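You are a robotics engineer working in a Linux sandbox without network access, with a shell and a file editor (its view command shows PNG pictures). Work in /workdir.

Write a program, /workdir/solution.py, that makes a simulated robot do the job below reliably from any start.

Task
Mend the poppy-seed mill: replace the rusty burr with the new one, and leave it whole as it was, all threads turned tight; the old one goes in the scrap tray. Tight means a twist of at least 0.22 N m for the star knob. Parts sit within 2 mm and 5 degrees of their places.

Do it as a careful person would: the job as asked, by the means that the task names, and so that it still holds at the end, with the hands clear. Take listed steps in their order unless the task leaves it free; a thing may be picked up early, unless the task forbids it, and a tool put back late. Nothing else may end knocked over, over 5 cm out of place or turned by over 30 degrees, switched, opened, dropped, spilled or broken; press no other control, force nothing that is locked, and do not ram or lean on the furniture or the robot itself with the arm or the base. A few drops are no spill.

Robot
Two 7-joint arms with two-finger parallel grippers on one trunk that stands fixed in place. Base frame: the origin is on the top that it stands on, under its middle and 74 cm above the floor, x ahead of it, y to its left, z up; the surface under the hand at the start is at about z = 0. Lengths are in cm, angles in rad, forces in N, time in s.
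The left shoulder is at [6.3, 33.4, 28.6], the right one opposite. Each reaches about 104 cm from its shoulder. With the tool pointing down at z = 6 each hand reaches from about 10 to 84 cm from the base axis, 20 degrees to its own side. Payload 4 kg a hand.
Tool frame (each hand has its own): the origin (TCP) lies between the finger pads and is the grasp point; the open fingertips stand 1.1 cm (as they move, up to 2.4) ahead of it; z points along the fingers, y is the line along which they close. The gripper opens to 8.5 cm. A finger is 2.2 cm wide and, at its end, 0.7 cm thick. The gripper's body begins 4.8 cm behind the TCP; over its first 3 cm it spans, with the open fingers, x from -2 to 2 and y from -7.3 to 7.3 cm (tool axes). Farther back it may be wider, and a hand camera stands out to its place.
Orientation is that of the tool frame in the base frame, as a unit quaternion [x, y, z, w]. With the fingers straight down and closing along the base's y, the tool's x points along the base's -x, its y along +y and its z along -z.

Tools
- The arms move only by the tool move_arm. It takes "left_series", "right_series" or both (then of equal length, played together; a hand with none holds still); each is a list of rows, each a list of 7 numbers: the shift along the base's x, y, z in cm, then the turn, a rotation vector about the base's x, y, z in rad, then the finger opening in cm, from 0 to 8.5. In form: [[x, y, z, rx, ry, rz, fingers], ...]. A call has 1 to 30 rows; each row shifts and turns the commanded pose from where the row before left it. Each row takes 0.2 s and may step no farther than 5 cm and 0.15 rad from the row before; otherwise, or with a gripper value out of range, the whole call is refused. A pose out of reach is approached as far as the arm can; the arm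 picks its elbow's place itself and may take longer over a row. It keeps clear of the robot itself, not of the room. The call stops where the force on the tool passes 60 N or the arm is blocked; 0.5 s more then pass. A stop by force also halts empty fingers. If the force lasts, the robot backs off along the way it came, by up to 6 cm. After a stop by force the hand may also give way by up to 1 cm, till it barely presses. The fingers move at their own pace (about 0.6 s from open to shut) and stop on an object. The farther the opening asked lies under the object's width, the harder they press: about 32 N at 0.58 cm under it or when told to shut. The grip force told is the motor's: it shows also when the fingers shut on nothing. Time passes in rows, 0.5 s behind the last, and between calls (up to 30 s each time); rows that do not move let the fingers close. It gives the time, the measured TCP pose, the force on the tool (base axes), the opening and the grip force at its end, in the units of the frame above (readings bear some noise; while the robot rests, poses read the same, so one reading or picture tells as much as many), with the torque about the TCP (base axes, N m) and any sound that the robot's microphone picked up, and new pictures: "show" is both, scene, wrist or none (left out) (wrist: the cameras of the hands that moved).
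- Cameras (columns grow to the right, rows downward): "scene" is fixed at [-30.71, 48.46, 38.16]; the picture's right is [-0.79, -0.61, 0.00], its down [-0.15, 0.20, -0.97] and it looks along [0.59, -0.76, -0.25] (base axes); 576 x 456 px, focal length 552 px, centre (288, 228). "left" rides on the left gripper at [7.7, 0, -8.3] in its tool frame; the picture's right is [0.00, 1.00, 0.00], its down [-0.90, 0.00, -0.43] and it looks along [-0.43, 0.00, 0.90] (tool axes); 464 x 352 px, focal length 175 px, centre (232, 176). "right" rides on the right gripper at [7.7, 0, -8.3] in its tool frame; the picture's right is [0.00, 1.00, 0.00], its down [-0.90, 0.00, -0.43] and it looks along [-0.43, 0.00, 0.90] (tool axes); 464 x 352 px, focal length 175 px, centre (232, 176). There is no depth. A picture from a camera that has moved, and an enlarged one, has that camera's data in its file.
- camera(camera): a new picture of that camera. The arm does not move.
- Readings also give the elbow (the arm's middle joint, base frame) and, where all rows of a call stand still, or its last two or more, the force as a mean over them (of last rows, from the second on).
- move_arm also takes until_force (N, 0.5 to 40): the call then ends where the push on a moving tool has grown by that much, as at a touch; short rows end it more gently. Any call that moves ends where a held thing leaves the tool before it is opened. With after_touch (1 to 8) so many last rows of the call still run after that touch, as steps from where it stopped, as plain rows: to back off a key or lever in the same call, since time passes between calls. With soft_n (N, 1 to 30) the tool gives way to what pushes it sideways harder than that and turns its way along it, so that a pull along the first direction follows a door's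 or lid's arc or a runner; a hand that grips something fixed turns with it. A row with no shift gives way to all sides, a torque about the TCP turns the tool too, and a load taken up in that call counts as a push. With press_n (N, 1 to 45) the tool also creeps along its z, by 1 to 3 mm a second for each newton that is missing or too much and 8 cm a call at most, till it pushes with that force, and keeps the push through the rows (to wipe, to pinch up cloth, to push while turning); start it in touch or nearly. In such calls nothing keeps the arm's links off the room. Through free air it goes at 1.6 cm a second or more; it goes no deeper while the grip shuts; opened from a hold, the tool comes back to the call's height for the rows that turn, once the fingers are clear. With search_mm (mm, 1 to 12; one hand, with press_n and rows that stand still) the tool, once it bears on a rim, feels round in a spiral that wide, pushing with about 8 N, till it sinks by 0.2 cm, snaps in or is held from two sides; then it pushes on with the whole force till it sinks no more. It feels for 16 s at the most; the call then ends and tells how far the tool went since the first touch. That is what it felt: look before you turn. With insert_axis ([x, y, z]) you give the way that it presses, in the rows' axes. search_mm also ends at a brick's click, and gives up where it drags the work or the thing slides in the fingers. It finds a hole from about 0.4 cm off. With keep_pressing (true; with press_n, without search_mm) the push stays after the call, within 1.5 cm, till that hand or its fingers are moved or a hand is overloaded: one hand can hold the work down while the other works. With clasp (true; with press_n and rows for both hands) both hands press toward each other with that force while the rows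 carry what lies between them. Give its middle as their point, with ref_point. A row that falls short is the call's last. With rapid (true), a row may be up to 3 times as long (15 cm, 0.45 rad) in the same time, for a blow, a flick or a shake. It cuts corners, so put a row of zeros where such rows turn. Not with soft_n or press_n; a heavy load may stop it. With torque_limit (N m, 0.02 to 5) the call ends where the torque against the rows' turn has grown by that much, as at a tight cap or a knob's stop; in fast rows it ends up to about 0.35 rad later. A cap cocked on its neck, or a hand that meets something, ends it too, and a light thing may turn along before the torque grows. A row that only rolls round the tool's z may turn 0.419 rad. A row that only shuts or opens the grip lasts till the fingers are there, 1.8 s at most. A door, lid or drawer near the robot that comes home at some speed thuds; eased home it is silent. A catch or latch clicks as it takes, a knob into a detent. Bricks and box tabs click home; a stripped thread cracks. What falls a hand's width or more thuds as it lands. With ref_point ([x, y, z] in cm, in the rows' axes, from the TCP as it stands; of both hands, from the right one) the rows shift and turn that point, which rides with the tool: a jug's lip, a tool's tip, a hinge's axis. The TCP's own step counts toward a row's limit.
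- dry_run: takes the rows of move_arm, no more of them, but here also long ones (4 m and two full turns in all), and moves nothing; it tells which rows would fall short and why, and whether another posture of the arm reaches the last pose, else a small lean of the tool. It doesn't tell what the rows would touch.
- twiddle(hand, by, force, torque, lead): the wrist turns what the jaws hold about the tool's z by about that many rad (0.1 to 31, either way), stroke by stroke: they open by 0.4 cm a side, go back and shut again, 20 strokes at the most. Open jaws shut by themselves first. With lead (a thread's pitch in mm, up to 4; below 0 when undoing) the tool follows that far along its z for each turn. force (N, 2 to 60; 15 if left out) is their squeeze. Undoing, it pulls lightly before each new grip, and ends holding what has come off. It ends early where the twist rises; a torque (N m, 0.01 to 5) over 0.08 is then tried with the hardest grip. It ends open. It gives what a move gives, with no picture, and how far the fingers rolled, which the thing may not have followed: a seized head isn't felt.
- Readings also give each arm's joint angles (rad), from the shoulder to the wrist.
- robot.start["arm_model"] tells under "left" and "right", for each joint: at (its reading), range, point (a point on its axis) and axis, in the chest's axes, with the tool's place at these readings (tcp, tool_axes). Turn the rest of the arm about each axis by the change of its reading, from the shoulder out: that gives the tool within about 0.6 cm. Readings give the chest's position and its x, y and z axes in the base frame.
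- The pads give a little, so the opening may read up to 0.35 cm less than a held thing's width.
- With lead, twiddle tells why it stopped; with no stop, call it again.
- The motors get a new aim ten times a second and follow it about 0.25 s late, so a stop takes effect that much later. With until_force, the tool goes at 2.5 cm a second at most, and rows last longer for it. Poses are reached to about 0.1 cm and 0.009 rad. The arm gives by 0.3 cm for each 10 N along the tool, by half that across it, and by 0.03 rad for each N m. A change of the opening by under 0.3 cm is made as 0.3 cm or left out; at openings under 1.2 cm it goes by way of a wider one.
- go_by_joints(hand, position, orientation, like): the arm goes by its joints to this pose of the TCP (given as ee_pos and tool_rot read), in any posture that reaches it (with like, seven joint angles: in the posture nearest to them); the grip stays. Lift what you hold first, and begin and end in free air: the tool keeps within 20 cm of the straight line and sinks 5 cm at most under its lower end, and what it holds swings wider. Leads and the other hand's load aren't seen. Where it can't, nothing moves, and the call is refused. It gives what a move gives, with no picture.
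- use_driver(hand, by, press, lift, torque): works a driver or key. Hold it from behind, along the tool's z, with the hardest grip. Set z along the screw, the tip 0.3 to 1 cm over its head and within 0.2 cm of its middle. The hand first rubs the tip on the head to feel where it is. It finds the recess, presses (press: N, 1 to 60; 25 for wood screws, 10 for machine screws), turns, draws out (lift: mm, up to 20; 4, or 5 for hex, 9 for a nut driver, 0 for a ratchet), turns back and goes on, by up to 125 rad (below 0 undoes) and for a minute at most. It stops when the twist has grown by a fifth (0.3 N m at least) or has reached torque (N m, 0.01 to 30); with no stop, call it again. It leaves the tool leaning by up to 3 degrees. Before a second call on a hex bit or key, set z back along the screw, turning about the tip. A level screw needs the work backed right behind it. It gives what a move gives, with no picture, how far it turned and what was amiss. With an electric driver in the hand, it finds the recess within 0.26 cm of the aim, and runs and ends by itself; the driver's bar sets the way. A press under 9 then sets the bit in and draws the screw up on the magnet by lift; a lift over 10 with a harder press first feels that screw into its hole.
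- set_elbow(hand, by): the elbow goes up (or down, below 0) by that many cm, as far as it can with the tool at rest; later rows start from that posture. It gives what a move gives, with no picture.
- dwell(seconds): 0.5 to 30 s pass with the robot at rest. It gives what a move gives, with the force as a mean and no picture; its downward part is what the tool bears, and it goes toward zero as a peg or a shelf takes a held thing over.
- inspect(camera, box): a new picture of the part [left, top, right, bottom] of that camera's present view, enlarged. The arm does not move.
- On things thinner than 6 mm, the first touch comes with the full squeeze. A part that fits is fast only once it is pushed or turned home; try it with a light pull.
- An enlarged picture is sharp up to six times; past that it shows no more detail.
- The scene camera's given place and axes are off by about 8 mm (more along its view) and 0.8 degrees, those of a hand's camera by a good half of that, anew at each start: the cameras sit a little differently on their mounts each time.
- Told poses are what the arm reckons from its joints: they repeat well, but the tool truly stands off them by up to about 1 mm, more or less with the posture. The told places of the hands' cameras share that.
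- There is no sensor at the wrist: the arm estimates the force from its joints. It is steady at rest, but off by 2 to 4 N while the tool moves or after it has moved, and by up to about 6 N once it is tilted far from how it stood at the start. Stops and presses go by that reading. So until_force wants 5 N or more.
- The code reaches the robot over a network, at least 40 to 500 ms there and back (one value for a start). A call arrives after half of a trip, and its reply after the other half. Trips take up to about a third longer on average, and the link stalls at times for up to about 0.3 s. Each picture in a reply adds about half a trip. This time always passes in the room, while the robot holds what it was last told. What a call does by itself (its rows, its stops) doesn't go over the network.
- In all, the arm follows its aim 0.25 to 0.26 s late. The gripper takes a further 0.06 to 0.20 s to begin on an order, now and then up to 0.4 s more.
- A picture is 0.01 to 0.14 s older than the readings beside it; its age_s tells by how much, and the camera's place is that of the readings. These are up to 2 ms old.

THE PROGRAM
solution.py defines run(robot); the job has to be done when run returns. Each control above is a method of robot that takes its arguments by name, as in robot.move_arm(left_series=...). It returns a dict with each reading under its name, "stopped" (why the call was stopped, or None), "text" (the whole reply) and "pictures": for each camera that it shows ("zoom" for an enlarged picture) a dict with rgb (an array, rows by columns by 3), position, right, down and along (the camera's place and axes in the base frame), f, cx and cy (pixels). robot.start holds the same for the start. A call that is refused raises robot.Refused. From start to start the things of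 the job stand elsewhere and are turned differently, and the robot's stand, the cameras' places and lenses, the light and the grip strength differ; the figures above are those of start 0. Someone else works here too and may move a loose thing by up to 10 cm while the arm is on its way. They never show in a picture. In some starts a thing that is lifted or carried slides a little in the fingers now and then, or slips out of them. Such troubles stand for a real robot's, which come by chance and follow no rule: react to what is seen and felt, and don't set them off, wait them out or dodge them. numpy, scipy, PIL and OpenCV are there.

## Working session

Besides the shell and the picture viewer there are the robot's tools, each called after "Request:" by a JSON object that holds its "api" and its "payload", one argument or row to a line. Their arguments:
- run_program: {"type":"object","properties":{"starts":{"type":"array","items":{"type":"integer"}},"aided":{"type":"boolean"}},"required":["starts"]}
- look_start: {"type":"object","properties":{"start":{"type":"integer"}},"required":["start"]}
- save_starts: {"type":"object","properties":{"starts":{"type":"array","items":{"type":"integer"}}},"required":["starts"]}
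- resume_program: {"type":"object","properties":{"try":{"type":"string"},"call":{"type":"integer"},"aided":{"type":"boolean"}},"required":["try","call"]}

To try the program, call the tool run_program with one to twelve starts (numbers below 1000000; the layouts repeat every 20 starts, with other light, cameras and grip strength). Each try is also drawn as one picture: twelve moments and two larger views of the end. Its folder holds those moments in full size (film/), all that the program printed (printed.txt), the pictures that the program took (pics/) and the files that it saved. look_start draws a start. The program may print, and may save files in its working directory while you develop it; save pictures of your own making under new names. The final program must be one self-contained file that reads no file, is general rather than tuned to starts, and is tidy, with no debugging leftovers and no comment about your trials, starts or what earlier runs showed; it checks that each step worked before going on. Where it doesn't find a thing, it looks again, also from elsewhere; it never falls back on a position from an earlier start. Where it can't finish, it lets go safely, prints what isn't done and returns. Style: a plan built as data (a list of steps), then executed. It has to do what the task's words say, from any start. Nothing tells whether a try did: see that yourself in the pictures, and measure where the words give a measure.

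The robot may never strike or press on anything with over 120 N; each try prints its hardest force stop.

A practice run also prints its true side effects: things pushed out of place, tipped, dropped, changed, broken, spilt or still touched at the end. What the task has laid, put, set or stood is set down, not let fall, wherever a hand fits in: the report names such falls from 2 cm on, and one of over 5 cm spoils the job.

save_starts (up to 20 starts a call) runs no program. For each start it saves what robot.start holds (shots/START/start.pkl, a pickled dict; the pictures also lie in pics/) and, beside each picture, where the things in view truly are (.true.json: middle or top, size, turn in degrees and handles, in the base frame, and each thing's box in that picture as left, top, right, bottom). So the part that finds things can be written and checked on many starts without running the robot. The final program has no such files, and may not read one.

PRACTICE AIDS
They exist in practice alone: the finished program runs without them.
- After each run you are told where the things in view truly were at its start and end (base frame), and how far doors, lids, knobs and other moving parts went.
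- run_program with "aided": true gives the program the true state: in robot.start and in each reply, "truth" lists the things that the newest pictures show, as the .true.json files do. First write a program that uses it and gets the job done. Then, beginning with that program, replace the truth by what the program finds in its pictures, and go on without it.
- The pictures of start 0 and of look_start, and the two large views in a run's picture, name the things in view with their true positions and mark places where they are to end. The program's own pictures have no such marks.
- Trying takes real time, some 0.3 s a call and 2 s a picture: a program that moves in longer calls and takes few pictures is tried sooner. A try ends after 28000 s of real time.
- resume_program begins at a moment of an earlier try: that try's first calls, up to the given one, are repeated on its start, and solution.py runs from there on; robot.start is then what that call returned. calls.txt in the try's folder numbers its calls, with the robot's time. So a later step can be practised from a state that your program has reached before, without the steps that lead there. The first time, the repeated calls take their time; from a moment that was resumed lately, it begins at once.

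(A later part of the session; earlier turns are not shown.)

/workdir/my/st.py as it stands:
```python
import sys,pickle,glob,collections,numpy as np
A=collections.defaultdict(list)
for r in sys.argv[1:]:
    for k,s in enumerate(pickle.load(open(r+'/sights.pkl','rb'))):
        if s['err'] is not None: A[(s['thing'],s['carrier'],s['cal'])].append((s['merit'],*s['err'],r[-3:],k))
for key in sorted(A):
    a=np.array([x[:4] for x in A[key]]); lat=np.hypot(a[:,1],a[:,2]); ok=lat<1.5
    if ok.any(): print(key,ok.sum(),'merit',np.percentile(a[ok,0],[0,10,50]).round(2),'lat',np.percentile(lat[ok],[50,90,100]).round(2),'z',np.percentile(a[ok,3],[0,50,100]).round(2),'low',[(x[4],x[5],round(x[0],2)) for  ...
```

```bash
cd /workdir; cat > my/lg.sh <<'E'
#!/bin/bash
# lg.sh run pattern before after
f=$(ls -d /workdir/runs/*_start$1 | tail -1)/log.txt
grep -m${5:-1} -B$3 -A$4 "$2" $f | sed 's/ q\[[^]]*\]//; s/np.float64//; s/the force on the tool changed by as much as was asked.*/TOUCH/; s/stopped in row/row/; s/ hand)/)/; s/[{}'"'"']//g' | cut -c1-${W:-165}
E
chmod +x my/lg.sh; my/lg.sh 310 "the left hand finds no way" 12 22; echo; my/lg.sh 310 "brass collar has moved" 8 12; python3 my/st.py runs/018_* | cut -c1-200
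```

```text
  #123 477.0 move l  -> [28.69, -27.51, 9.35] h-30 l41 F[2.7, -0.3, 1.4] Tz-0.1 w7.7/0  
    S55 p52 new burr loose g1 merit 0.87 at [29.11, -28.32, 0.0] tilt 0.0 err [-0.09, -0.02, 0.0] 0.2s
  #125 478.8 move l  -> [28.81, -28.01, 9.27] h-30 l41 F[3.7, 0.0, 1.9] Tz-0.18 w7.7/0  
  #126 482.4 move l until_force: 12 -> [28.85, -28.09, 2.32] h-30 l41 F[2.0, 1.1, 2.1] Tz-0.21 w7.7/0  
    S56 p53 new burr loose g1 merit 0.83 at [29.12, -28.3, 0.0] tilt 0.0 err [-0.08, 0.0, 0.0] 0.2s
  #128 484.1 move l  -> [28.86, -28.09, 2.32] h-30 l41 F[2.0, 1.1, 2.1] Tz-0.21 w7.7/0  
  #129 485.1 move l  -> [28.85, -28.09, 2.32] h-30 l41 F[1.9, 1.1, 2.0] Tz-0.21 w7.7/0  
  #130 486.1 move l  -> [28.76, -27.96, 2.25] h-30 l41 F[0.6, 1.4, 2.1] Tz-0.16 w7.7/0  
  #131 487.2 move l  -> [28.73, -28.06, 2.24] h-30 l41 F[1.5, 1.4, 2.1] Tz-0.21 w7.7/0  
  #132 489.1 move l  -> [28.7, -28.15, 2.27] h-30 l41 F[1.6, 0.2, 1.7] Tz-0.19 w5.54/38  
  #133 492.9 move l until_force: 15 -> [28.77, -28.09, 9.22] h-30 l41 F[3.8, -0.2, -2.5] Tz-0.3 w5.54/39  
    route l 1 None 0.1s
>>> seat the new burr: the left hand finds no way
    route l 1 ((1.38), [36.8, 24.6, 9.2, 1.0, 0.7], cruise, 16, False) 0.3s
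  #134 499.3 move l  -> [36.59, 24.64, 9.2] h60 l41 F[0.3, -2.3, -2.2] Tz0.27 w5.54/39  
    S57 p54 new burr hand g1 merit 0.64 at [36.84, 25.02, 6.97] tilt 0.4 err [0.04, -0.08, -0.03] 0.2s
  #136 501.0 move l  -> [36.51, 24.68, 9.27] h60 l41 F[0.1, -2.1, -2.4] Tz0.18 w5.54/39  
  #137 504.1 move l until_force: 8 -> [36.51, 24.61, 3.69] h60 l41 F[0.8, -3.3, -2.2] Tz0.36 w5.54/39  
  #138 507.7 move l until_force: 6 -> [36.52, 24.67, 2.28] h60 l41 F[0.8, -4.4, -3.7] Tz0.6 w5.54/38 row 14 (left): TOUCH
  #139 509.2 move l  -> [36.53, 24.67, 2.28] h60 l41 F[1.0, -4.2, -0.7] Tz0.59 w6.98/0  
  #140 511.0 move l  -> [36.55, 24.61, 9.24] h60 l41 F[3.2, -3.1, -1.4] Tz0.48 w6.98/0  
    S58 p55 new burr loose g1 merit 0.73 at [36.74, 25.03, -0.0] tilt 0.0 err [-0.06, -0.07, -0.0] 0.2s
    route l 2 ((4.13), [37.1, 25.1, 9.3, 3.4, 0.7], cruise, 9, False) 1.3s
    route r 2 ((1.61), [36.3, 24.9, 9.3, 0.3, 0.7], cruise, 40, False) 0.7s
    route l 1 ((1.01), [32.0, 45.0, 40.0, -0.5, 0.0], cruise, 40, True) 0.1s
  #142 517.4 move l  -> [36.48, 24.65, 40.05] h60 l0 F[0.3, -1.9, -0.3] Tz0.0 w6.98/0  
  #143 522.2 go_b l position: [45.45, 18.6, 40.0] -> [45.48, 18.58, 39.98] h-20 l0 F[0.4, -1.9, 1.0] Tz0.06 w6.98/0  
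  #144 525.4 move l  -> [31.91, 45.03, 40.02] h-30 l0 F[2.3, -1.6, -0.6] Tz0.14 w6.98/0  
    route r 1 ((0.15), [20.9, -5.6, 27.0, -0.9, 0.0], cruise, 40, False) 0.0s
  #145 530.2 move r  -> [20.9, -5.69, 26.97] h-53 l-0 F[-0.8, 0.6, -0.6] Tz0.06 w8.53/0  
    S59 p57 mill loose g1 merit 0.94 at [21.15, -5.74, -0.17] tilt 0.8 err [0.25, -0.24, -0.17] yaw -0.2 0.4s
    route r 1 ((0.16), [21.2, -5.7, 25.0, 1.1, 0.0], cruise, 27, False) 0.0s
  #148 536.0 move r  -> [21.17, -5.82, 25.0] h61 l-0 F[-0.3, -0.3, -0.1] Tz0.01 w8.53/0  
    S60 p59 mill loose g1 merit 0.92 at [20.97, -5.21, -0.15] tilt 0.4 err [0.07, 0.29, -0.15] yaw -0.1 0.4s
    route r 1 ((0.16), [21.0, -5.2, 27.0, 3.1, 0.0], cruise, 27, False) 0.0s

    S80 p81 brass collar loose g1 merit 0.90 at [47.94, 18.08, 0.0] tilt 0.0 err [0.04, -0.12, 0.0] 0.2s
  #222 691.1 move l  -> [47.92, 18.14, 9.41] h-15 l-0 F[1.7, 0.0, -0.6] Tz-0.01 w4.68/0  
  #223 694.8 move l until_force: 12 -> [47.93, 18.11, 2.37] h-15 l-0 F[2.6, -1.3, 0.6] Tz0.07 w4.68/0  
    S81 p82 brass collar loose g1 merit 0.05 at [47.25, 19.32, -0.0] tilt 0.0 err [-0.45, 9.22, -0.0] 0.2s
    S82 p83 brass collar mill g1 merit 0.00 at [20.73, -5.63, 15.8] tilt 0.0 err [-26.97, -15.73, 15.8] 0.0s
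    S83 p85 brass collar loose g1 merit 0.88 at [47.76, 10.03, 0.0] tilt 0.0 err [0.06, -0.07, 0.0] 0.2s
    S84 p85 brass collar loose g1 merit 0.88 at [47.76, 10.03, 0.0] tilt 0.0 err [0.06, -0.07, 0.0] 0.2s
    NEAR brass collar [47.5, 10.0] -> 0.88 [47.8, 10.0, 0.0] tilt 0
>>> put the brass collar back: the brass collar has moved
  #228 699.7 move l  -> [47.9, 18.07, 9.4] h-15 l-0 F[2.1, -1.2, -0.1] Tz-0.05 w4.68/0  
    route l 2 None 0.3s
    route r 2 None 0.1s
    route l 2 None 0.2s
    route r 2 None 0.1s
>>> put the brass collar back: neither hand finds a way
    route l 2 None 0.3s
    route r 2 None 0.1s
    route l 2 None 0.3s
    route r 2 None 0.1s
>>> put the brass collar back: neither hand finds a way
    route l 2 None 0.2s
('brass collar', 'hand', True) 45 merit [0.86 0.89 0.93] lat [0.06 0.13 0.16] z [-0.04  0.05  0.12] low [] FALSE []
('brass collar', 'loose', True) 40 merit [0.66 0.84 0.89] lat [0.07 0.13 0.2 ] z [-0.    0.    0.01] low [] FALSE [(np.float64(0.04), '313', 76), (np.float64(0.05), '310', 81)]
('brass collar', 'mill', True) 23 merit [0.86 0.89 0.92] lat [0.07 0.12 0.14] z [-0.01  0.09  0.14] low [] FALSE [(np.float64(0.0), '310', 82), (np.float64(0.0), '313', 77)]
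('hopper', 'hand', True) 48 merit [0.66 0.81 0.87] lat [0.08 0.14 0.19] z [-0.11 -0.01  0.42] low [] FALSE []
('hopper', 'loose', True) 42 merit [0.78 0.81 0.88] lat [0.06 0.14 0.18] z [-0.02 -0.    0.  ] low [] FALSE [(np.float64(0.05), '311', 67)]
('hopper', 'mill', False) 12 merit [0.71 0.72 0.8 ] lat [0.33 0.61 0.77] z [-0.73  0.2   0.6 ] low [] FALSE []
('hopper', 'mill', True) 24 merit [0.78 0.79 0.84] lat [0.06 0.13 0.14] z [-0.11  0.07  0.2 ] low [] FALSE [(np.float64(0.0), '311', 68), (np.float64(0.07), '311', 73)]
('mill', 'loose', False) 118 merit [0.5  0.7  0.82] lat [0.42 0.73 0.91] z [-1.24 -0.04  0.73] low [] FALSE [(np.float64(0.29), '319', 1), (np.float64(0.33), '302', 4), (np.float64(0.5), '302', 5)]
('mill', 'loose', True) 177 merit [0.72 0.79 0.86] lat [0.07 0.13 0.21] z [-0.01 -0.    0.01] low [] FALSE []
('new burr', 'hand', True) 41 merit [0.64 0.87 0.91] lat [0.06 0.1  0.18] z [-0.09 -0.01  0.09] low [] FALSE []
('new burr', 'loose', False) 36 merit [0.4  0.6  0.67] lat [0.44 0.81 1.21] z [-0.48 -0.02  0.73] low [] FALSE [(np.float64(0.42), '302', 33), (np.float64(0.44), '312', 14), (np.float64(0.44), '312', 
('new burr', 'loose', True) 33 merit [0.71 0.74 0.79] lat [0.04 0.1  0.2 ] z [-0.    0.    0.01] low [] FALSE [(np.float64(0.03), '308', 52)]
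('new burr', 'mill', True) 12 merit [0.79 0.83 0.9 ] lat [0.08 0.11 0.19] z [-0.02  0.03  0.08] low [] FALSE [(np.float64(0.0), '308', 53)]
('rusty burr', 'hand', True) 12 merit [0.74 0.86 0.88] lat [0.06 0.1  0.13] z [-0.07 -0.01  0.04] low [] FALSE []
('rusty burr', 'loose', True) 23 merit [0.84 0.85 0.87] lat [0.08 0.13 0.14] z [-0.    0.    0.01] low [] FALSE []
('rusty burr', 'mill', True) 12 merit [0.86 0.86 0.89] lat [0.07 0.11 0.11] z [-0.03  0.    0.04] low [] FALSE []
('scrap tray', 'loose', False) 42 merit [0.62 0.71 0.92] lat [0.61 0.85 1.33] z [-0.42  0.19  1.3 ] low [] FALSE [(np.float64(0.55), '302', 17), (np.float64(0.9), '304', 8), (np.float64(0.9), '304', 9
('scrap tray', 'loose', True) 23 merit [0.72 0.86 0.93] lat [0.06 0.16 0.21] z [-0.02 -0.01  0.01] low [] FALSE []
('star knob', 'hand', True) 34 merit [0.81 0.82 0.85] lat [0.07 0.12 0.12] z [-0.06 -0.01  0.07] low [] FALSE []
('star knob', 'loose', True) 34 merit [0.59 0.77 0.82] lat [0.07 0.1  0.19] z [-0.05 -0.05 -0.05] low [] FALSE []
('star knob', 'mill', False) 12 merit [0.54 0.6  0.79] lat [0.3  0.57 0.74] z [-1.06  0.16  0.63] low [] FALSE []
('star knob', 'mill', True) 45 merit [0.8  0.81 0.85] lat [0.07 0.1  0.15] z [-0.04  0.06  0.11] low [] FALSE []
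```

```bash
cd /workdir; my/lg.sh 317 "doesn't go down to its seat" 24 3; echo; my/lg.sh 308 "has moved" 6 0;  my/lg.sh 311 "has moved" 6 0; my/lg.sh 313 "has moved" 6 0
```

```text
  #124 440.4 move l  -> [31.5, -31.03, 2.27] h-45 l41 F[-0.9, 2.2, 2.8] Tz0.03 w7.72/0  
  #125 441.2 move l  -> [31.51, -31.03, 2.27] h-45 l41 F[-0.8, 2.2, 2.9] Tz0.02 w7.72/0  
  #126 442.1 move l  -> [31.55, -31.13, 2.25] h-45 l41 F[1.5, 1.2, 1.1] Tz-0.13 w7.72/0  
  #127 443.9 move l  -> [31.55, -31.14, 2.27] h-45 l41 F[-0.2, 2.9, 2.0] Tz-0.34 w5.58/36  
  #128 447.3 move l until_force: 15 -> [31.53, -31.15, 9.18] h-45 l41 F[-0.5, 3.2, -3.4] Tz-0.14 w5.58/35  
    route l 1 ((0.99), [27.1, -13.1, 23.0, -1.8, 0.7], cruise, 23, False) 0.1s
  #129 451.3 move l  -> [27.17, -13.13, 23.08] h-105 l41 F[2.8, -1.9, -1.1] Tz-0.16 w5.58/36  
    S55 p53 new burr hand g1 merit 0.91 at [27.06, -13.51, 20.79] tilt 0.3 err [0.06, -0.01, -0.01] 0.2s
    S56 p54 mill loose g1 merit 0.84 at [27.05, -13.55, 0.0] tilt 0.0 err [0.15, -0.05, 0.0] yaw 0.1 0.3s
  #132 453.2 move l  -> [27.09, -13.19, 21.54] h-105 l40 F[2.2, -0.7, 0.4] Tz-0.12 w5.58/35  
  #133 454.1 move l  -> [27.18, -13.13, 21.58] h-105 l40 F[2.8, -2.0, -1.0] Tz-0.22 w5.58/36  
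  #134 454.9 move l  -> [27.17, -13.15, 21.59] h-105 l41 F[2.8, -1.4, -1.4] Tz-0.23 w5.58/36  
    S57 p55 new burr hand g1 merit 0.92 at [27.09, -13.54, 19.35] tilt 0.5 err [-0.01, -0.04, 0.05] 0.2s
  #136 456.3 move l  -> [27.16, -13.15, 20.54] h-105 l41 F[2.9, -2.1, -0.4] Tz-0.19 w5.58/36  
  #137 460.1 move l until_force: 6 -> [27.12, -13.17, 18.9] h-105 l41 F[-0.9, -1.2, 0.2] Tz-0.06 w5.58/36  
  #138 462.0 move l until_force: 10 -> [27.12, -13.16, 17.6] h-105 l41 F[1.7, -0.3, -1.0] Tz-0.23 w5.58/36 row 6 (left): TOUCH
  #139 463.3 move l until_force: 6 -> [27.12, -13.16, 17.6] h-105 l41 F[3.3, -0.6, -1.1] Tz-0.36 w5.58/35 row 3 (left): TOUCH
  #140 464.3 move l  -> [27.12, -13.16, 18.4] h-105 l41 F[0.8, 0.2, -4.3] Tz-0.27 w5.58/36  
  #141 465.6 move l  -> [27.23, -13.21, 18.39] h-124 l41 F[0.3, -0.8, 0.1] Tz-0.42 w5.58/36  
  #142 467.5 move l until_force: 6 -> [27.22, -13.18, 18.02] h-124 l41 F[3.5, -0.5, -1.2] Tz-0.25 w5.58/36 row 7 (left): TOUCH
  #143 468.5 move l press_n: 6 -> [27.2, -13.21, 17.82] h-120 l41 F[1.2, -0.8, 0.2] Tz-0.34 w5.58/36  
  #144 469.6 move l press_n: 6 -> [27.17, -13.22, 17.64] h-117 l41 F[0.4, -0.3, 1.1] Tz-0.35 w5.58/36  
  #145 471.0 move l press_n: 6 -> [27.14, -13.18, 17.6] h-110 l41 F[-1.3, 0.8, 4.7] Tz-0.15 w5.58/36  
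    S58 p56 new burr hand g1 merit 0.93 at [27.03, -13.56, 15.39] tilt 0.5 err [0.03, -0.06, 0.09] 0.2s
>>> seat the new burr: the new burr doesnt go down to its seat
  #147 475.0 move l until_force: 10 -> [27.2, -13.17, 22.83] h-110 l41 F[4.1, -2.9, -2.2] Tz-0.39 w5.58/36  
    route l 1 ((0.65), [46.0, 19.4, 9.2, -1.6, 0.7], cruise, 27, False) 0.2s
  #148 480.4 move l  -> [46.01, 19.25, 9.05] h-90 l41 F[3.4, 1.7, 0.4] Tz-0.1 w5.58/36  

  #116 443.3 move l until_force: 12 -> [17.64, -10.49, 2.26] h-120 l41 F[-0.8, 1.3, 0.2] Tz0.1 w7.73/0  
    S52 p51 new burr loose g1 merit 0.03 at [16.41, -11.32, -0.0] tilt 0.0 err [3.61, 4.88, -0.0] 0.2s
    S53 p52 new burr mill g1 merit 0.00 at [32.86, -3.75, 7.2] tilt 0.0 err [20.06, 12.45, 7.2] 0.0s
    S54 p54 new burr loose g1 merit 0.76 at [12.76, -16.18, -0.0] tilt 0.0 err [-0.04, 0.02, -0.0] 0.2s
    S55 p54 new burr loose g1 merit 0.76 at [12.76, -16.18, -0.0] tilt 0.0 err [-0.04, 0.02, -0.0] 0.2s
    NEAR new burr [14.0, -15.5] -> 0.76 [12.8, -16.2, -0.0] tilt 0
>>> seat the new burr: the new burr has moved
  #155 490.7 move r  -> [50.06, 14.06, 14.2] h119 l-0 F[0.3, 1.8, 1.5] Tz0.23 w4.05/0  
    S67 p62 hopper loose g1 merit 0.05 at [49.87, 14.09, -0.0] tilt 0.0 err [4.93, 0.0, -0.0] yaw 4.1 0.3s
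    S68 p63 hopper mill g36 merit 0.00 at [16.97, 5.6, 8.2] tilt 0.0 err [-27.96, -8.49, 8.2] yaw 66.0 0.1s
    S69 p65 hopper loose g36 merit 0.93 at [44.93, 14.09, -0.0] tilt 0.0 err [-0.0, -0.01, -0.0] yaw 0.7 1.6s
    S70 p65 hopper loose g36 merit 0.93 at [44.93, 14.09, -0.0] tilt 0.0 err [-0.0, -0.01, -0.0] yaw 0.6 0.9s
    NEAR hopper [45.5, 13.0] -> 0.93 [44.9, 14.1, -0.0] tilt 0
>>> put the hopper back: the hopper has moved
  #190 558.4 move l until_force: 12 -> [40.11, 12.85, 2.44] h-75 l-0 F[1.7, 0.9, 1.7] Tz0.29 w4.69/0  
    S76 p71 brass collar loose g1 merit 0.04 at [40.89, 13.59, -0.0] tilt 0.0 err [2.99, 9.39, -0.0] 0.2s
    S77 p72 brass collar mill g1 merit 0.00 at [13.97, -12.38, 15.8] tilt 0.0 err [-23.93, -16.58, 15.8] 0.0s
    S78 p74 brass collar loose g1 merit 0.84 at [37.98, 4.22, -0.0] tilt 0.0 err [0.08, 0.02, -0.0] 0.2s
    S79 p74 brass collar loose g1 merit 0.84 at [37.98, 4.22, -0.0] tilt 0.0 err [0.08, 0.02, -0.0] 0.1s
    NEAR brass collar [37.8, 4.4] -> 0.84 [38.0, 4.2, -0.0] tilt 0
>>> put the brass collar back: the brass collar has moved
```

```bash
cd /workdir; ls; ls my my/src; wc -l my/src/*; cat my/build.sh; cat my/ed.py
```

```text
my
pics
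runs
shots
solution.py
start0
my:
a.png
aided_job.py
b.png
build.sh
data.py
dev.py
dev2.py
ed.py
ev.py
exp_side.py
exp_slip.py
exp_tq.py
fake.py
kin_test.py
lg.sh
mk.sh
mont.py
near.py
old
ov.py
plan_test.py
runs
scenes0.png
scenes1.png
src
st.py
summ.py
sv.py
t_cal.py
t_col.py
t_model.py
t_prop.py
vt.py
xlib.py

my/src:
00_head.py
10_kin.py
20_room.py
40_shapes.py
41_models.py
42_arm.py
50_view.py
52_fit.py
54_bench.py
56_eye.py
58_crew.py
60_job.py
   12 my/src/00_head.py
  129 my/src/10_kin.py
  130 my/src/20_room.py
  128 my/src/40_shapes.py
   94 my/src/41_models.py
  105 my/src/42_arm.py
  102 my/src/50_view.py
  153 my/src/52_fit.py
  120 my/src/54_bench.py
  176 my/src/56_eye.py
   91 my/src/58_crew.py
  476 my/src/60_job.py
 1716 total
#!/bin/bash
# build.sh [extra files...] : sources + extras -> solution.py
cd /workdir; cat my/src/*.py "$@" > solution.py; cp solution.py /tmp/sol_check.py; cd /tmp && python3 -c "import sol_check" && echo built
def sub(f,a,b):
    import glob
    p=glob.glob('/workdir/my/src/'+f+'*')[0]; s=open(p).read(); assert s.count(a)==1,(f,a,s.count(a)); open(p,'w').write(s.replace(a,b))
def between(f,a,b,new):
    import glob
    p=glob.glob('/workdir/my/src/'+f+'*')[0]; s=open(p).read(); assert s.count(a)==1,(f,a,s.count(a)); i=s.index(a); j=s.index(b,i+len(a)) if b else len(s)
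    open(p,'w').write(s[:i]+new+s[j:])
```

```bash
cd /workdir; cat my/src/60_job.py
```

```text
# ---------------------------------------------------------------- taking hold of a part
# A grip is the frame of a part in the tool frame.

LEAN_RANGE = np.radians([-28, 57])  # beyond these the hand's body would meet the table
HOVER = 7.0                         # how far over the table a part is carried to or from it
OVER_SPINDLE = SPINDLE_TOP + 3.0    # and the height of its underside on the way to or from the spindle


def grip_width(part, frame):
    return (part.waist if frame.tilt < TOPPLED else part.belt)[1]


def grip_poses(part, frame, threaded):
    """The ways to take a part as it lies: poses that give the same grip, and what is against that grip."""
    if frame.tilt < TOPPLED:
        height, width, below = part.waist
        lowest = frame.outer(height * UP) - UP * (below if threaded else min(below, height - 0.1))
        if part is HOPPER:
            ways = [([frame.heading + turn], 0.0, 0.0) for turn in (0, np.pi)]
        else:
            ways = [(HEADINGS, part.lean, 0.0)] + [(HEADINGS, 0.0, 1.0)] * (part.lean > 0 and not threaded)
        return [(pose_at(lowest, headings, lean, (-1.1 * (lean > 0), 0, tip_ahead(width))), cost)
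                for headings, lean, cost in ways]
    height, width = part.belt
    ahead = np.arctan2(*frame.axes[1::-1, 2]) + (HEADINGS if frame.tilt > np.pi - TOPPLED else np.zeros(1))
    ways = [(ahead, LEAN_RANGE[0], 0.0), (ahead, 0.0, 1.5), (ahead + np.pi, 0.5, 2.0), (ahead + np.pi, 0.0, 4.0)]
    ways += [(ahead + np.pi, LEAN_RANGE[1], 0.5)] * (part is not HOPPER)
    return [(pose_at(frame.outer(height * UP), headings, lean, (0, 0, tip_ahead(width) - 0.6)), cost)
            for headings, lean, cost in ways]


def upright_lean(grip):
    """The lean of the hand at which a part stands upright, or as nearly so as can be."""
    return np.clip(np.arctan2(grip.axes[0, 2], -grip.axes[2, 2]), *LEAN_RANGE)


def resting_poses(part, grip, places, headings):
    """The poses in which a part stands on these places."""
    lean = upright_lean(grip)
    middle = grip.outer(part.shape.middle * UP)
    depth = ((middle - grip.outer(part.shape.skin)) @ (np.sin(lean), 0, -np.cos(lean))).max()
    return pose_at(places + depth * UP, headings, lean, middle)


# ---------------------------------------------------------------- the job

TIGHT = 0.4  # N m, with a good margin over what is asked
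DOWN = [0, 0, -1]
PAST_THE_LOAD = (2, 0, 20)  # a point of the tool frame that the hand's camera sees beside what the hand holds


class Job:
    """The steps of the job. Each looks first where things are, so that it can be begun again after a mishap."""

    ATTEMPTS = 6
    CALIBRATION_LOOKS = ((-2.0, 0.0, 27), (0.0, 0.0, 25), (2.0, 0.0, 27), (0.7, 0.72, 25))  # heading, lean, height

    def __init__(self, robot):
        self.mishaps = (Trouble, robot.Refused)
        self.bench = Bench()
        self.crew = Crew(robot, self.bench)
        self.eyes = {arm: Eye(arm, self.bench) for arm in self.crew.arms}
        self.crank_heading = 0.0  # on the mill's board

    @property
    def arm(self):
        return self.crew.arm

    @property
    def eye(self):
        return self.eyes[self.arm]

    def carry_out(self, step):
        """Tries a step till it is done; tells whether it is."""
        for _ in range(self.ATTEMPTS):
            try:
                step.action(self, *step.things)
                return True
            except self.mishaps as mishap:
                print(f"{step.words}: {mishap}")
                self.free_hand()
        return False

    def free_hand(self):
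        """Leaves the hand at work empty and in free air, with what it held set down."""
        load = self.bench.with_riders(self.arm)[1:]
        with suppress(*self.mishaps):
            if self.arm.holds and load and self.bench.knows(MILL) and self.crew.back_out(pace=0.5, until_force=10):
                self.set_down(load[0], self.over_table)
        with suppress(*self.mishaps):
            if self.arm.holds:
                self.crew.free_height = max(self.crew.free_height, self.arm.pose[2])
                self.arm.rise(-self.arm.pose[2], pace=0.4, until_force=6)
        for part in self.bench.with_riders(self.arm)[1:]:
            self.bench.lose(part)
        with suppress(*self.mishaps):
            if self.arm.opening == 0:
                self.arm.set_fingers(min(max(self.arm.width, 4.0) + 1.6, Arm.OPEN))
                self.arm.dwell(2.0)
            self.crew.back_out(pace=1.0)

    # -- looking

    def look_down_on(self, place):
        self.arm.opening = Arm.OPEN
        poses = [pose_at(place * (1, 1, 0) + height * UP, HEADINGS[::2], 0.35, self.eye.offset.place) for height in (38, 48)]
        stops = self.crew.choose([[self.crew.free_stop(np.concatenate(poses), np.repeat([0, 1.0], len(poses[0])))]])
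        self.crew.go(self.arm, stops)

    def viewpoints(self, thing):
        """Yields cameras to search with: all that are over the table, then one hand's at place after place."""
        last = self.bench.whereabouts(thing)
        if last is None:
            yield [eye for arm, eye in self.eyes.items() if arm not in self.crew.resting]
        near = [] if last is None else [last.place + 13 * flat(k * 2 * np.pi / 3) * (k > 0) for k in range(4)]
        for place in near + [np.array([x, y, 0]) for y in (0, -22, 22, -44, 44) for x in (18, 42)]:
            with suppress(NoWay):
                self.look_down_on(place)
                yield [self.eye]

    def locate(self, thing):
        """Searches for a thing whose place isn't known; the longer it takes, the less clear a sighting will do."""
        if self.bench.carrier(thing) is MILL:
            thing = MILL
        if self.bench.knows(thing):
            return
        best = Sighting()
        for looks, eyes in enumerate(self.viewpoints(thing)):
            best = max(best, *(eye.scan(thing) for eye in eyes), key=attrgetter("merit"))
            if best.merit > max(SURE - 0.04 * looks, FAIR):
                self.bench.put(thing, best.frame, best.carrier)
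                return
        raise Trouble(f"the {thing.name} can't be found")

    def calibrate(self):
        """Looks at the mill from all sides to learn how the camera of the hand at work sits on its mount."""
        sightings, swing = [], np.linspace(-0.9, 0.9, 7)
        self.arm.opening = Arm.OPEN
        for turn, lean, height in self.CALIBRATION_LOOKS:
            place = self.bench.frame(MILL).place
            headings = np.arctan2(*(place - self.arm.shoulder)[1::-1]) + turn + swing
            with suppress(NoWay):
                self.crew.go(self.arm, [self.crew.free_stop(pose_at(place + height * UP, headings, lean), abs(swing))])
                self.eye.overview()
                sightings.append(self.eye.see(MILL))
        self.eye.calibrate(sightings)
        self.eye.see(MILL)

    # -- where a part can be brought

    def loaded_stop(self, part, grip, poses, among=(), extra_cost=0.0):
        tips = finger_balls(part.waist[1]) + part.balls(grip)
        return Stop(np.stack(poses, 1), tips, self.bench.posts([part]), self.bench.posts([part, *among]), extra_cost)

    def over_table(self, part, grip):
        spots, costs = self.bench.free_spots(part, self.crew.awkwardness())
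        headings = HEADINGS[::2]
        poses = resting_poses(part, grip, np.repeat(spots, len(headings), 0), np.tile(headings, len(spots)))
        return self.loaded_stop(part, grip, [raised(poses, HOVER), poses], extra_cost=np.repeat(costs, len(headings)))

    def over_tray(self, part, grip):
        poses = resting_poses(part, grip, self.bench.frame(TRAY).outer(TRAY_FLOOR * UP), HEADINGS)
        lookouts = pose_at(self.bench.frame(TRAY).place, HEADINGS, upright_lean(grip), PAST_THE_LOAD)
        return self.loaded_stop(part, grip, [lookouts, at_height(poses, lookouts[:, 2]), poses])

    def over_spindle(self, part, grip):
        if abs(upright_lean(grip) - part.lean) > 0.25:
            raise NoWay(f"the {part.name} can't go on the spindle in this grip")
        headings = self.threading_heading(part, grip, HEADINGS)
        turns = {NEW_BURR: (0, -0.45, 0.95), KNOB: (0, -3.0)}.get(part, (0,))
        poses = [self.spindle_pose(grip, part.seat, headings + turn) for turn in turns]
        return self.loaded_stop(part, grip, [self.spindle_pose(grip, OVER_SPINDLE, headings), *poses],
                                among=self.bench.with_riders(MILL))

    def threading_heading(self, part, grip, any_headings):
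        """The hopper goes back with its crank where it was; for the other parts any heading will do."""
        if part is not HOPPER:
            return any_headings
        crank = tool_frame(np.array([0, 0, 0, 0, upright_lean(grip)])).times(grip).heading
        return np.full(np.shape(any_headings), self.bench.frame(MILL).heading + self.crank_heading - crank)

    def spindle_pose(self, grip, height, heading):
        return pose_at(self.bench.frame(MILL).outer(height * UP), heading, upright_lean(grip), grip.place)

    # -- handling a part

    def reach_for(self, part, destination=None):
        """Brings open fingers round a part, in a way that lets the hand go on to a destination."""
        self.locate(MILL)
        self.locate(part)
        stops = self.crew.choose(list(self.plans_for(part, destination)))
        if not self.eye.calibrated:
            self.calibrate()
        self.arm.opening = min(grip_width(part, self.bench.frame(part)) + 2.1, Arm.OPEN)
        self.crew.go(self.arm, stops)
        threaded = self.bench.carrier(part) is MILL
        if threaded:
            self.eye.see(MILL)
        pose = self.aim_at(part, within=2.5)
        if not (self.arm.move_to(at_height(pose, self.arm.pose[2])) and self.arm.move_to(pose, pace=0.5, until_force=12)):
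            raise Trouble(f"the fingers meet something on the way down to the {part.name}")
        self.arm.settle_at(pose if threaded else self.aim_at(part, within=0.8))

    def plans_for(self, part, destination):
        frame, threaded = self.bench.frame(part), self.bench.carrier(part) is MILL
        lift = OVER_SPINDLE - frame.place[2] if threaded else HOVER
        work_posts = self.bench.posts(self.bench.with_riders(MILL) if threaded else [part])
        tips = finger_balls(grip_width(part, frame) + 1.5)
        for poses, cost in grip_poses(part, frame, threaded):
            stops = [Stop(np.stack([raised(poses, lift), poses, raised(poses, lift)], 1), tips, self.bench.posts(),
                          work_posts, cost)]
            with suppress(NoWay):
                yield stops + [destination(part, tool_frame(poses[0]).inverse().times(frame))] if destination else stops

    def aim_at(self, part, within):
        """Looks at a part, and gives the pose for taking it that is most like the hand's present one."""
        self.eye.see(part)
        ways = grip_poses(part, self.bench.frame(part), self.bench.carrier(part) is MILL)
        offsets = np.concatenate([poses for poses, _ in ways]) - self.arm.pose
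        offsets[:, 3] = wrap(offsets[:, 3])
        offset = offsets[np.abs(offsets[:, 3:]).sum(1).argmin()]
        if np.hypot(*offset[:2]) > within or np.abs(offset[3:]).sum() > 0.35:
            raise Trouble(f"the {part.name} has moved")
        return self.arm.pose + offset

    def take(self, part, destination):
        self.reach_for(part, destination)
        frame, screwed = self.bench.frame(part), part is KNOB and self.bench.carrier(part) is MILL
        grip = self.arm.tool.inverse().times(frame)
        if screwed:
            self.unscrew()
        else:
            self.arm.set_fingers(0)
        if not self.arm.holds or abs(self.arm.width - grip_width(part, frame)) > 0.6:
            raise Trouble(f"the fingers didn't shut on the {part.name}")
        self.bench.put(part, self.arm.tool.times(grip), self.arm)
        if not self.crew.back_out(pace=0.5, until_force=15):
            raise Trouble(f"the {part.name} doesn't lift off")

    def unscrew(self):
        effort = dict(force=20)
        for _ in range(8):
            self.arm.twiddle(by=-31, lead=-THREAD_PITCH, **effort)
            if "come off" in (self.arm.stopped or ""):
                return
            if self.arm.stopped:
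                effort = dict(force=45, torque=2 * TIGHT)
        raise Trouble("the star knob doesn't come off")

    def bring(self, part, destination, landmark=None):
        """Carries a part to a destination, following the landmark that it depends on if that has moved."""
        for _ in range(3):
            self.crew.go(self.arm, [destination(part, self.bench.own_frame(part))])
            expected = landmark and self.bench.frame(landmark).place
            self.eye.see(part)
            if not landmark or np.hypot(*(self.eye.see(landmark).frame.place - expected)[:2]) < 2.0:
                return
        raise Trouble(f"the {landmark.name} keeps moving")

    def set_down(self, part, destination, landmark=None):
        self.bring(part, destination, landmark)
        place = self.bench.frame(part).outer(part.shape.middle * UP) if landmark is None else self.bench.frame(landmark).place
        place = np.array([*place[:2], self.bench.floor(place)])
        pose = resting_poses(part, self.bench.own_frame(part), place, self.arm.pose[3])
        self.arm.move_to(at_height(pose, self.arm.pose[2]))
        self.arm.move_to(raised(pose, 1.5), pace=0.5, until_force=8)
        if self.arm.move_to(raised(pose, -0.8), pace=0.15, until_force=6) or self.arm.tool.place[2] > pose[2] + 1.2:
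            self.bench.tops[cell_of(place)] = 3
            raise Trouble(f"the {part.name} doesn't touch down where it should")
        self.let_go(part, None)

    def let_go(self, part, carrier):
        """Opens the fingers, draws the hand back and looks how the part has been left."""
        self.bench.put(part, self.bench.frame(part), carrier)
        self.arm.set_fingers(min(self.arm.width + 1.5, Arm.OPEN))
        self.crew.back_out(pace=1.5)
        if carrier:
            self.eye.see(carrier)
        self.eye.see(part)

    # -- putting a part on the spindle

    def underside(self, part):
        return self.bench.frame(part).place[2]

    def lower(self, part, height, pace, force):
        """Lowers a part's underside to a height; tells whether it got there without a touch."""
        gap = self.underside(part) - height
        return gap < 0.05 or self.arm.rise(-gap, pace=pace, until_force=force)

    def centre_over_spindle(self, part):
        for gap in (1.5, 0.5):
            grip = self.bench.own_frame(part)
            heading = self.threading_heading(part, grip, self.arm.pose[3])
            self.arm.settle_at(self.spindle_pose(grip, SPINDLE_TOP - part.mouth + gap, heading), grip.place)
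            if gap > 1:
                self.eye.see(part)

    def slide_on(self, part):
        entry = SPINDLE_TOP - part.mouth
        if not self.lower(part, entry - 1.2, pace=0.15, force=6):
            self.arm.play(np.array([self.arm.pose] * 3), press_n=8, search_mm=3, insert_axis=DOWN)
            if self.underside(part) > entry - 0.4:
                raise Trouble(f"the {part.name} doesn't go over the spindle")
        self.lower(part, part.seat + 1.2, pace=0.4, force=10)
        self.touch_seat(part)

    def touch_seat(self, part):
        """Lowers a part till it bears; gives the hand's height there."""
        if self.lower(part, part.seat - 0.8, pace=0.1, force=6):
            raise Trouble(f"nothing bears the {part.name} where it should sit")
        return self.arm.tool.place[2]

    def turn(self, part, by, **options):
        """Turns a part about its own axis."""
        grip, (*_, heading, lean) = self.bench.own_frame(part), self.arm.pose
        headings = heading + by * np.linspace(0, 1, 2 + int(abs(by) / 0.13))[1:]
        self.arm.follow(pose_at(self.arm.aim.outer(grip.place), headings, lean, grip.place), **options)

    def feel_for_hexagon(self, part):
        """Turns the burr, from where it rests on the hexagon, till it drops over it, and on to the middle of its play."""
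        def rest_after(turn):
            self.arm.rise(0.8, pace=0.4)
            self.turn(part, turn)
            return self.touch_seat(part)

        first, way = self.arm.tool.place[2], 1
        level = rest_after(-0.32)
        if level < first - 0.18:
            level, way = rest_after(0.32), -1
        levels, twist = [level], self.arm.twist
        for _ in range(19):
            self.turn(part, 0.06 * way, turn_pace=0.03, press_n=6, insert_axis=DOWN)
            dropped, binds = self.arm.tool.place[2] < max(levels[-3:]) - 0.2, abs(self.arm.twist - twist) > 0.7
            if dropped or binds:
                self.turn(part, way * (-HEXAGON_PLAY if binds else 0.75 * HEXAGON_PLAY), turn_pace=0.03, press_n=6,
                          insert_axis=DOWN)
                return
            levels.append(self.arm.tool.place[2])
        raise Trouble(f"the {part.name} doesn't drop over the hexagon")

    def start_thread(self, part):
        """Turns the knob on under a light push, and tries with a light pull that it has caught."""
        if self.lower(part, SPINDLE_TOP - 0.8, pace=0.1, force=5):
            raise Trouble(f"the {part.name} misses the spindle")
        for _ in range(3):
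            self.turn(part, -1.0, press_n=6)
        before = self.arm.tool.place[2]
        self.arm.rise(0.5, pace=0.1)
        caught = self.arm.tool.place[2] < before + 0.15
        self.arm.rise(-0.3, pace=0.1)
        if not caught:
            raise Trouble(f"the {part.name} hasn't caught the thread")

    # -- the steps

    def survey(self):
        for arm in sorted(self.crew.arms, key=lambda arm: abs(arm.pose[1])):
            swing = np.linspace(-0.6, 0.6, 5)
            poses = pose_at((24, 21 * arm.side, 38), swing - arm.side * np.pi / 2, 0.26)
            self.crew.go(arm, [self.crew.free_stop(poses, 2 * abs(swing))])
        for eye in self.eyes.values():
            eye.overview()
        for thing in (MILL, TRAY, NEW_BURR):
            self.locate(thing)
        self.look_down_on(self.bench.frame(MILL).place)
        for thing in (MILL, HOPPER, KNOB):
            self.eye.see(thing)
        self.crank_heading = self.bench.own_frame(HOPPER).heading

    def set_aside(self, part):
        self.locate(MILL)
        self.locate(part)
        if not self.bench.stands_free(part):
            self.shift(part)

    def shift(self, part):
        self.take(part, self.over_table)
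        self.set_down(part, self.over_table)
        if not self.bench.stands_free(part):
            raise Trouble(f"the {part.name} doesn't stand on the table")

    def deliver(self, part, destination):
        """Takes a part for a destination, by way of a handier place if no hand can do both."""
        try:
            self.take(part, destination)
        except NoWay:
            self.shift(part)
            self.take(part, destination)

    def scrap(self, part):
        self.locate(TRAY)
        self.deliver(part, self.over_tray)
        self.set_down(part, self.over_tray, TRAY)
        if not self.bench.in_tray(part):
            raise Trouble(f"the {part.name} doesn't lie in the tray")

    def put_on(self, part):
        self.set_aside(part)
        self.deliver(part, self.over_spindle)
        self.bring(part, self.over_spindle, MILL)
        self.centre_over_spindle(part)
        if part is KNOB:
            self.start_thread(part)
        else:
            self.slide_on(part)
            if part is NEW_BURR:
                self.feel_for_hexagon(part)
            self.eye.see(part)
            if self.underside(part) > part.seat + 0.3:
                raise Trouble(f"the {part.name} doesn't go down to its seat")
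        self.let_go(part, MILL)

    def tighten(self, part):
        self.locate(part)
        if self.bench.carrier(part) is not MILL:
            self.put_on(part)
        self.reach_for(part)
        for _ in range(8):
            self.arm.twiddle(by=31, lead=THREAD_PITCH, force=20, torque=TIGHT)
            if self.arm.stopped:
                break
        verdict = self.arm.stopped or "it keeps turning"
        self.let_go(part, MILL)
        if "torque asked for" not in verdict:
            raise Trouble(verdict)
        if self.underside(part) > part.seat + 0.3:
            raise Trouble(f"the {part.name} binds before it is down")

    def check_scrap(self, part):
        self.locate(TRAY)
        self.look_down_on(self.bench.frame(TRAY).place)
        self.eye.see(TRAY)
        self.locate(part)
        self.eye.see(part)
        if not self.bench.in_tray(part):
            self.scrap(part)

    def stand_back(self):
        for arm in self.crew.arms:
            self.crew.rest(arm)


@dataclass(frozen=True)
class Step:
    words: str
    action: callable
    things: tuple = ()


PLAN = [
    Step("find the mill, the scrap tray and the new burr", Job.survey),
    Step("unscrew the star knob and set it aside", Job.set_aside, (KNOB,)),
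    Step("set the brass collar aside", Job.set_aside, (COLLAR,)),
    Step("set the hopper aside", Job.set_aside, (HOPPER,)),
    Step("lay the rusty burr in the scrap tray", Job.scrap, (OLD_BURR,)),
    Step("seat the new burr", Job.put_on, (NEW_BURR,)),
    Step("put the hopper back", Job.put_on, (HOPPER,)),
    Step("put the brass collar back", Job.put_on, (COLLAR,)),
    Step("start the star knob on its thread", Job.put_on, (KNOB,)),
    Step("turn the star knob tight", Job.tighten, (KNOB,)),
    Step("check that the rusty burr lies in the tray", Job.check_scrap, (OLD_BURR,)),
    Step("draw the hands clear", Job.stand_back),
]


def run(robot):
    job = Job(robot)
    for number, step in enumerate(PLAN):
        if not job.carry_out(step):
            job.carry_out(PLAN[-1])
            print("Not done: " + "; ".join(undone.words for undone in PLAN[number:-1] or [step]))
            return
    print("The mill is mended.")
```

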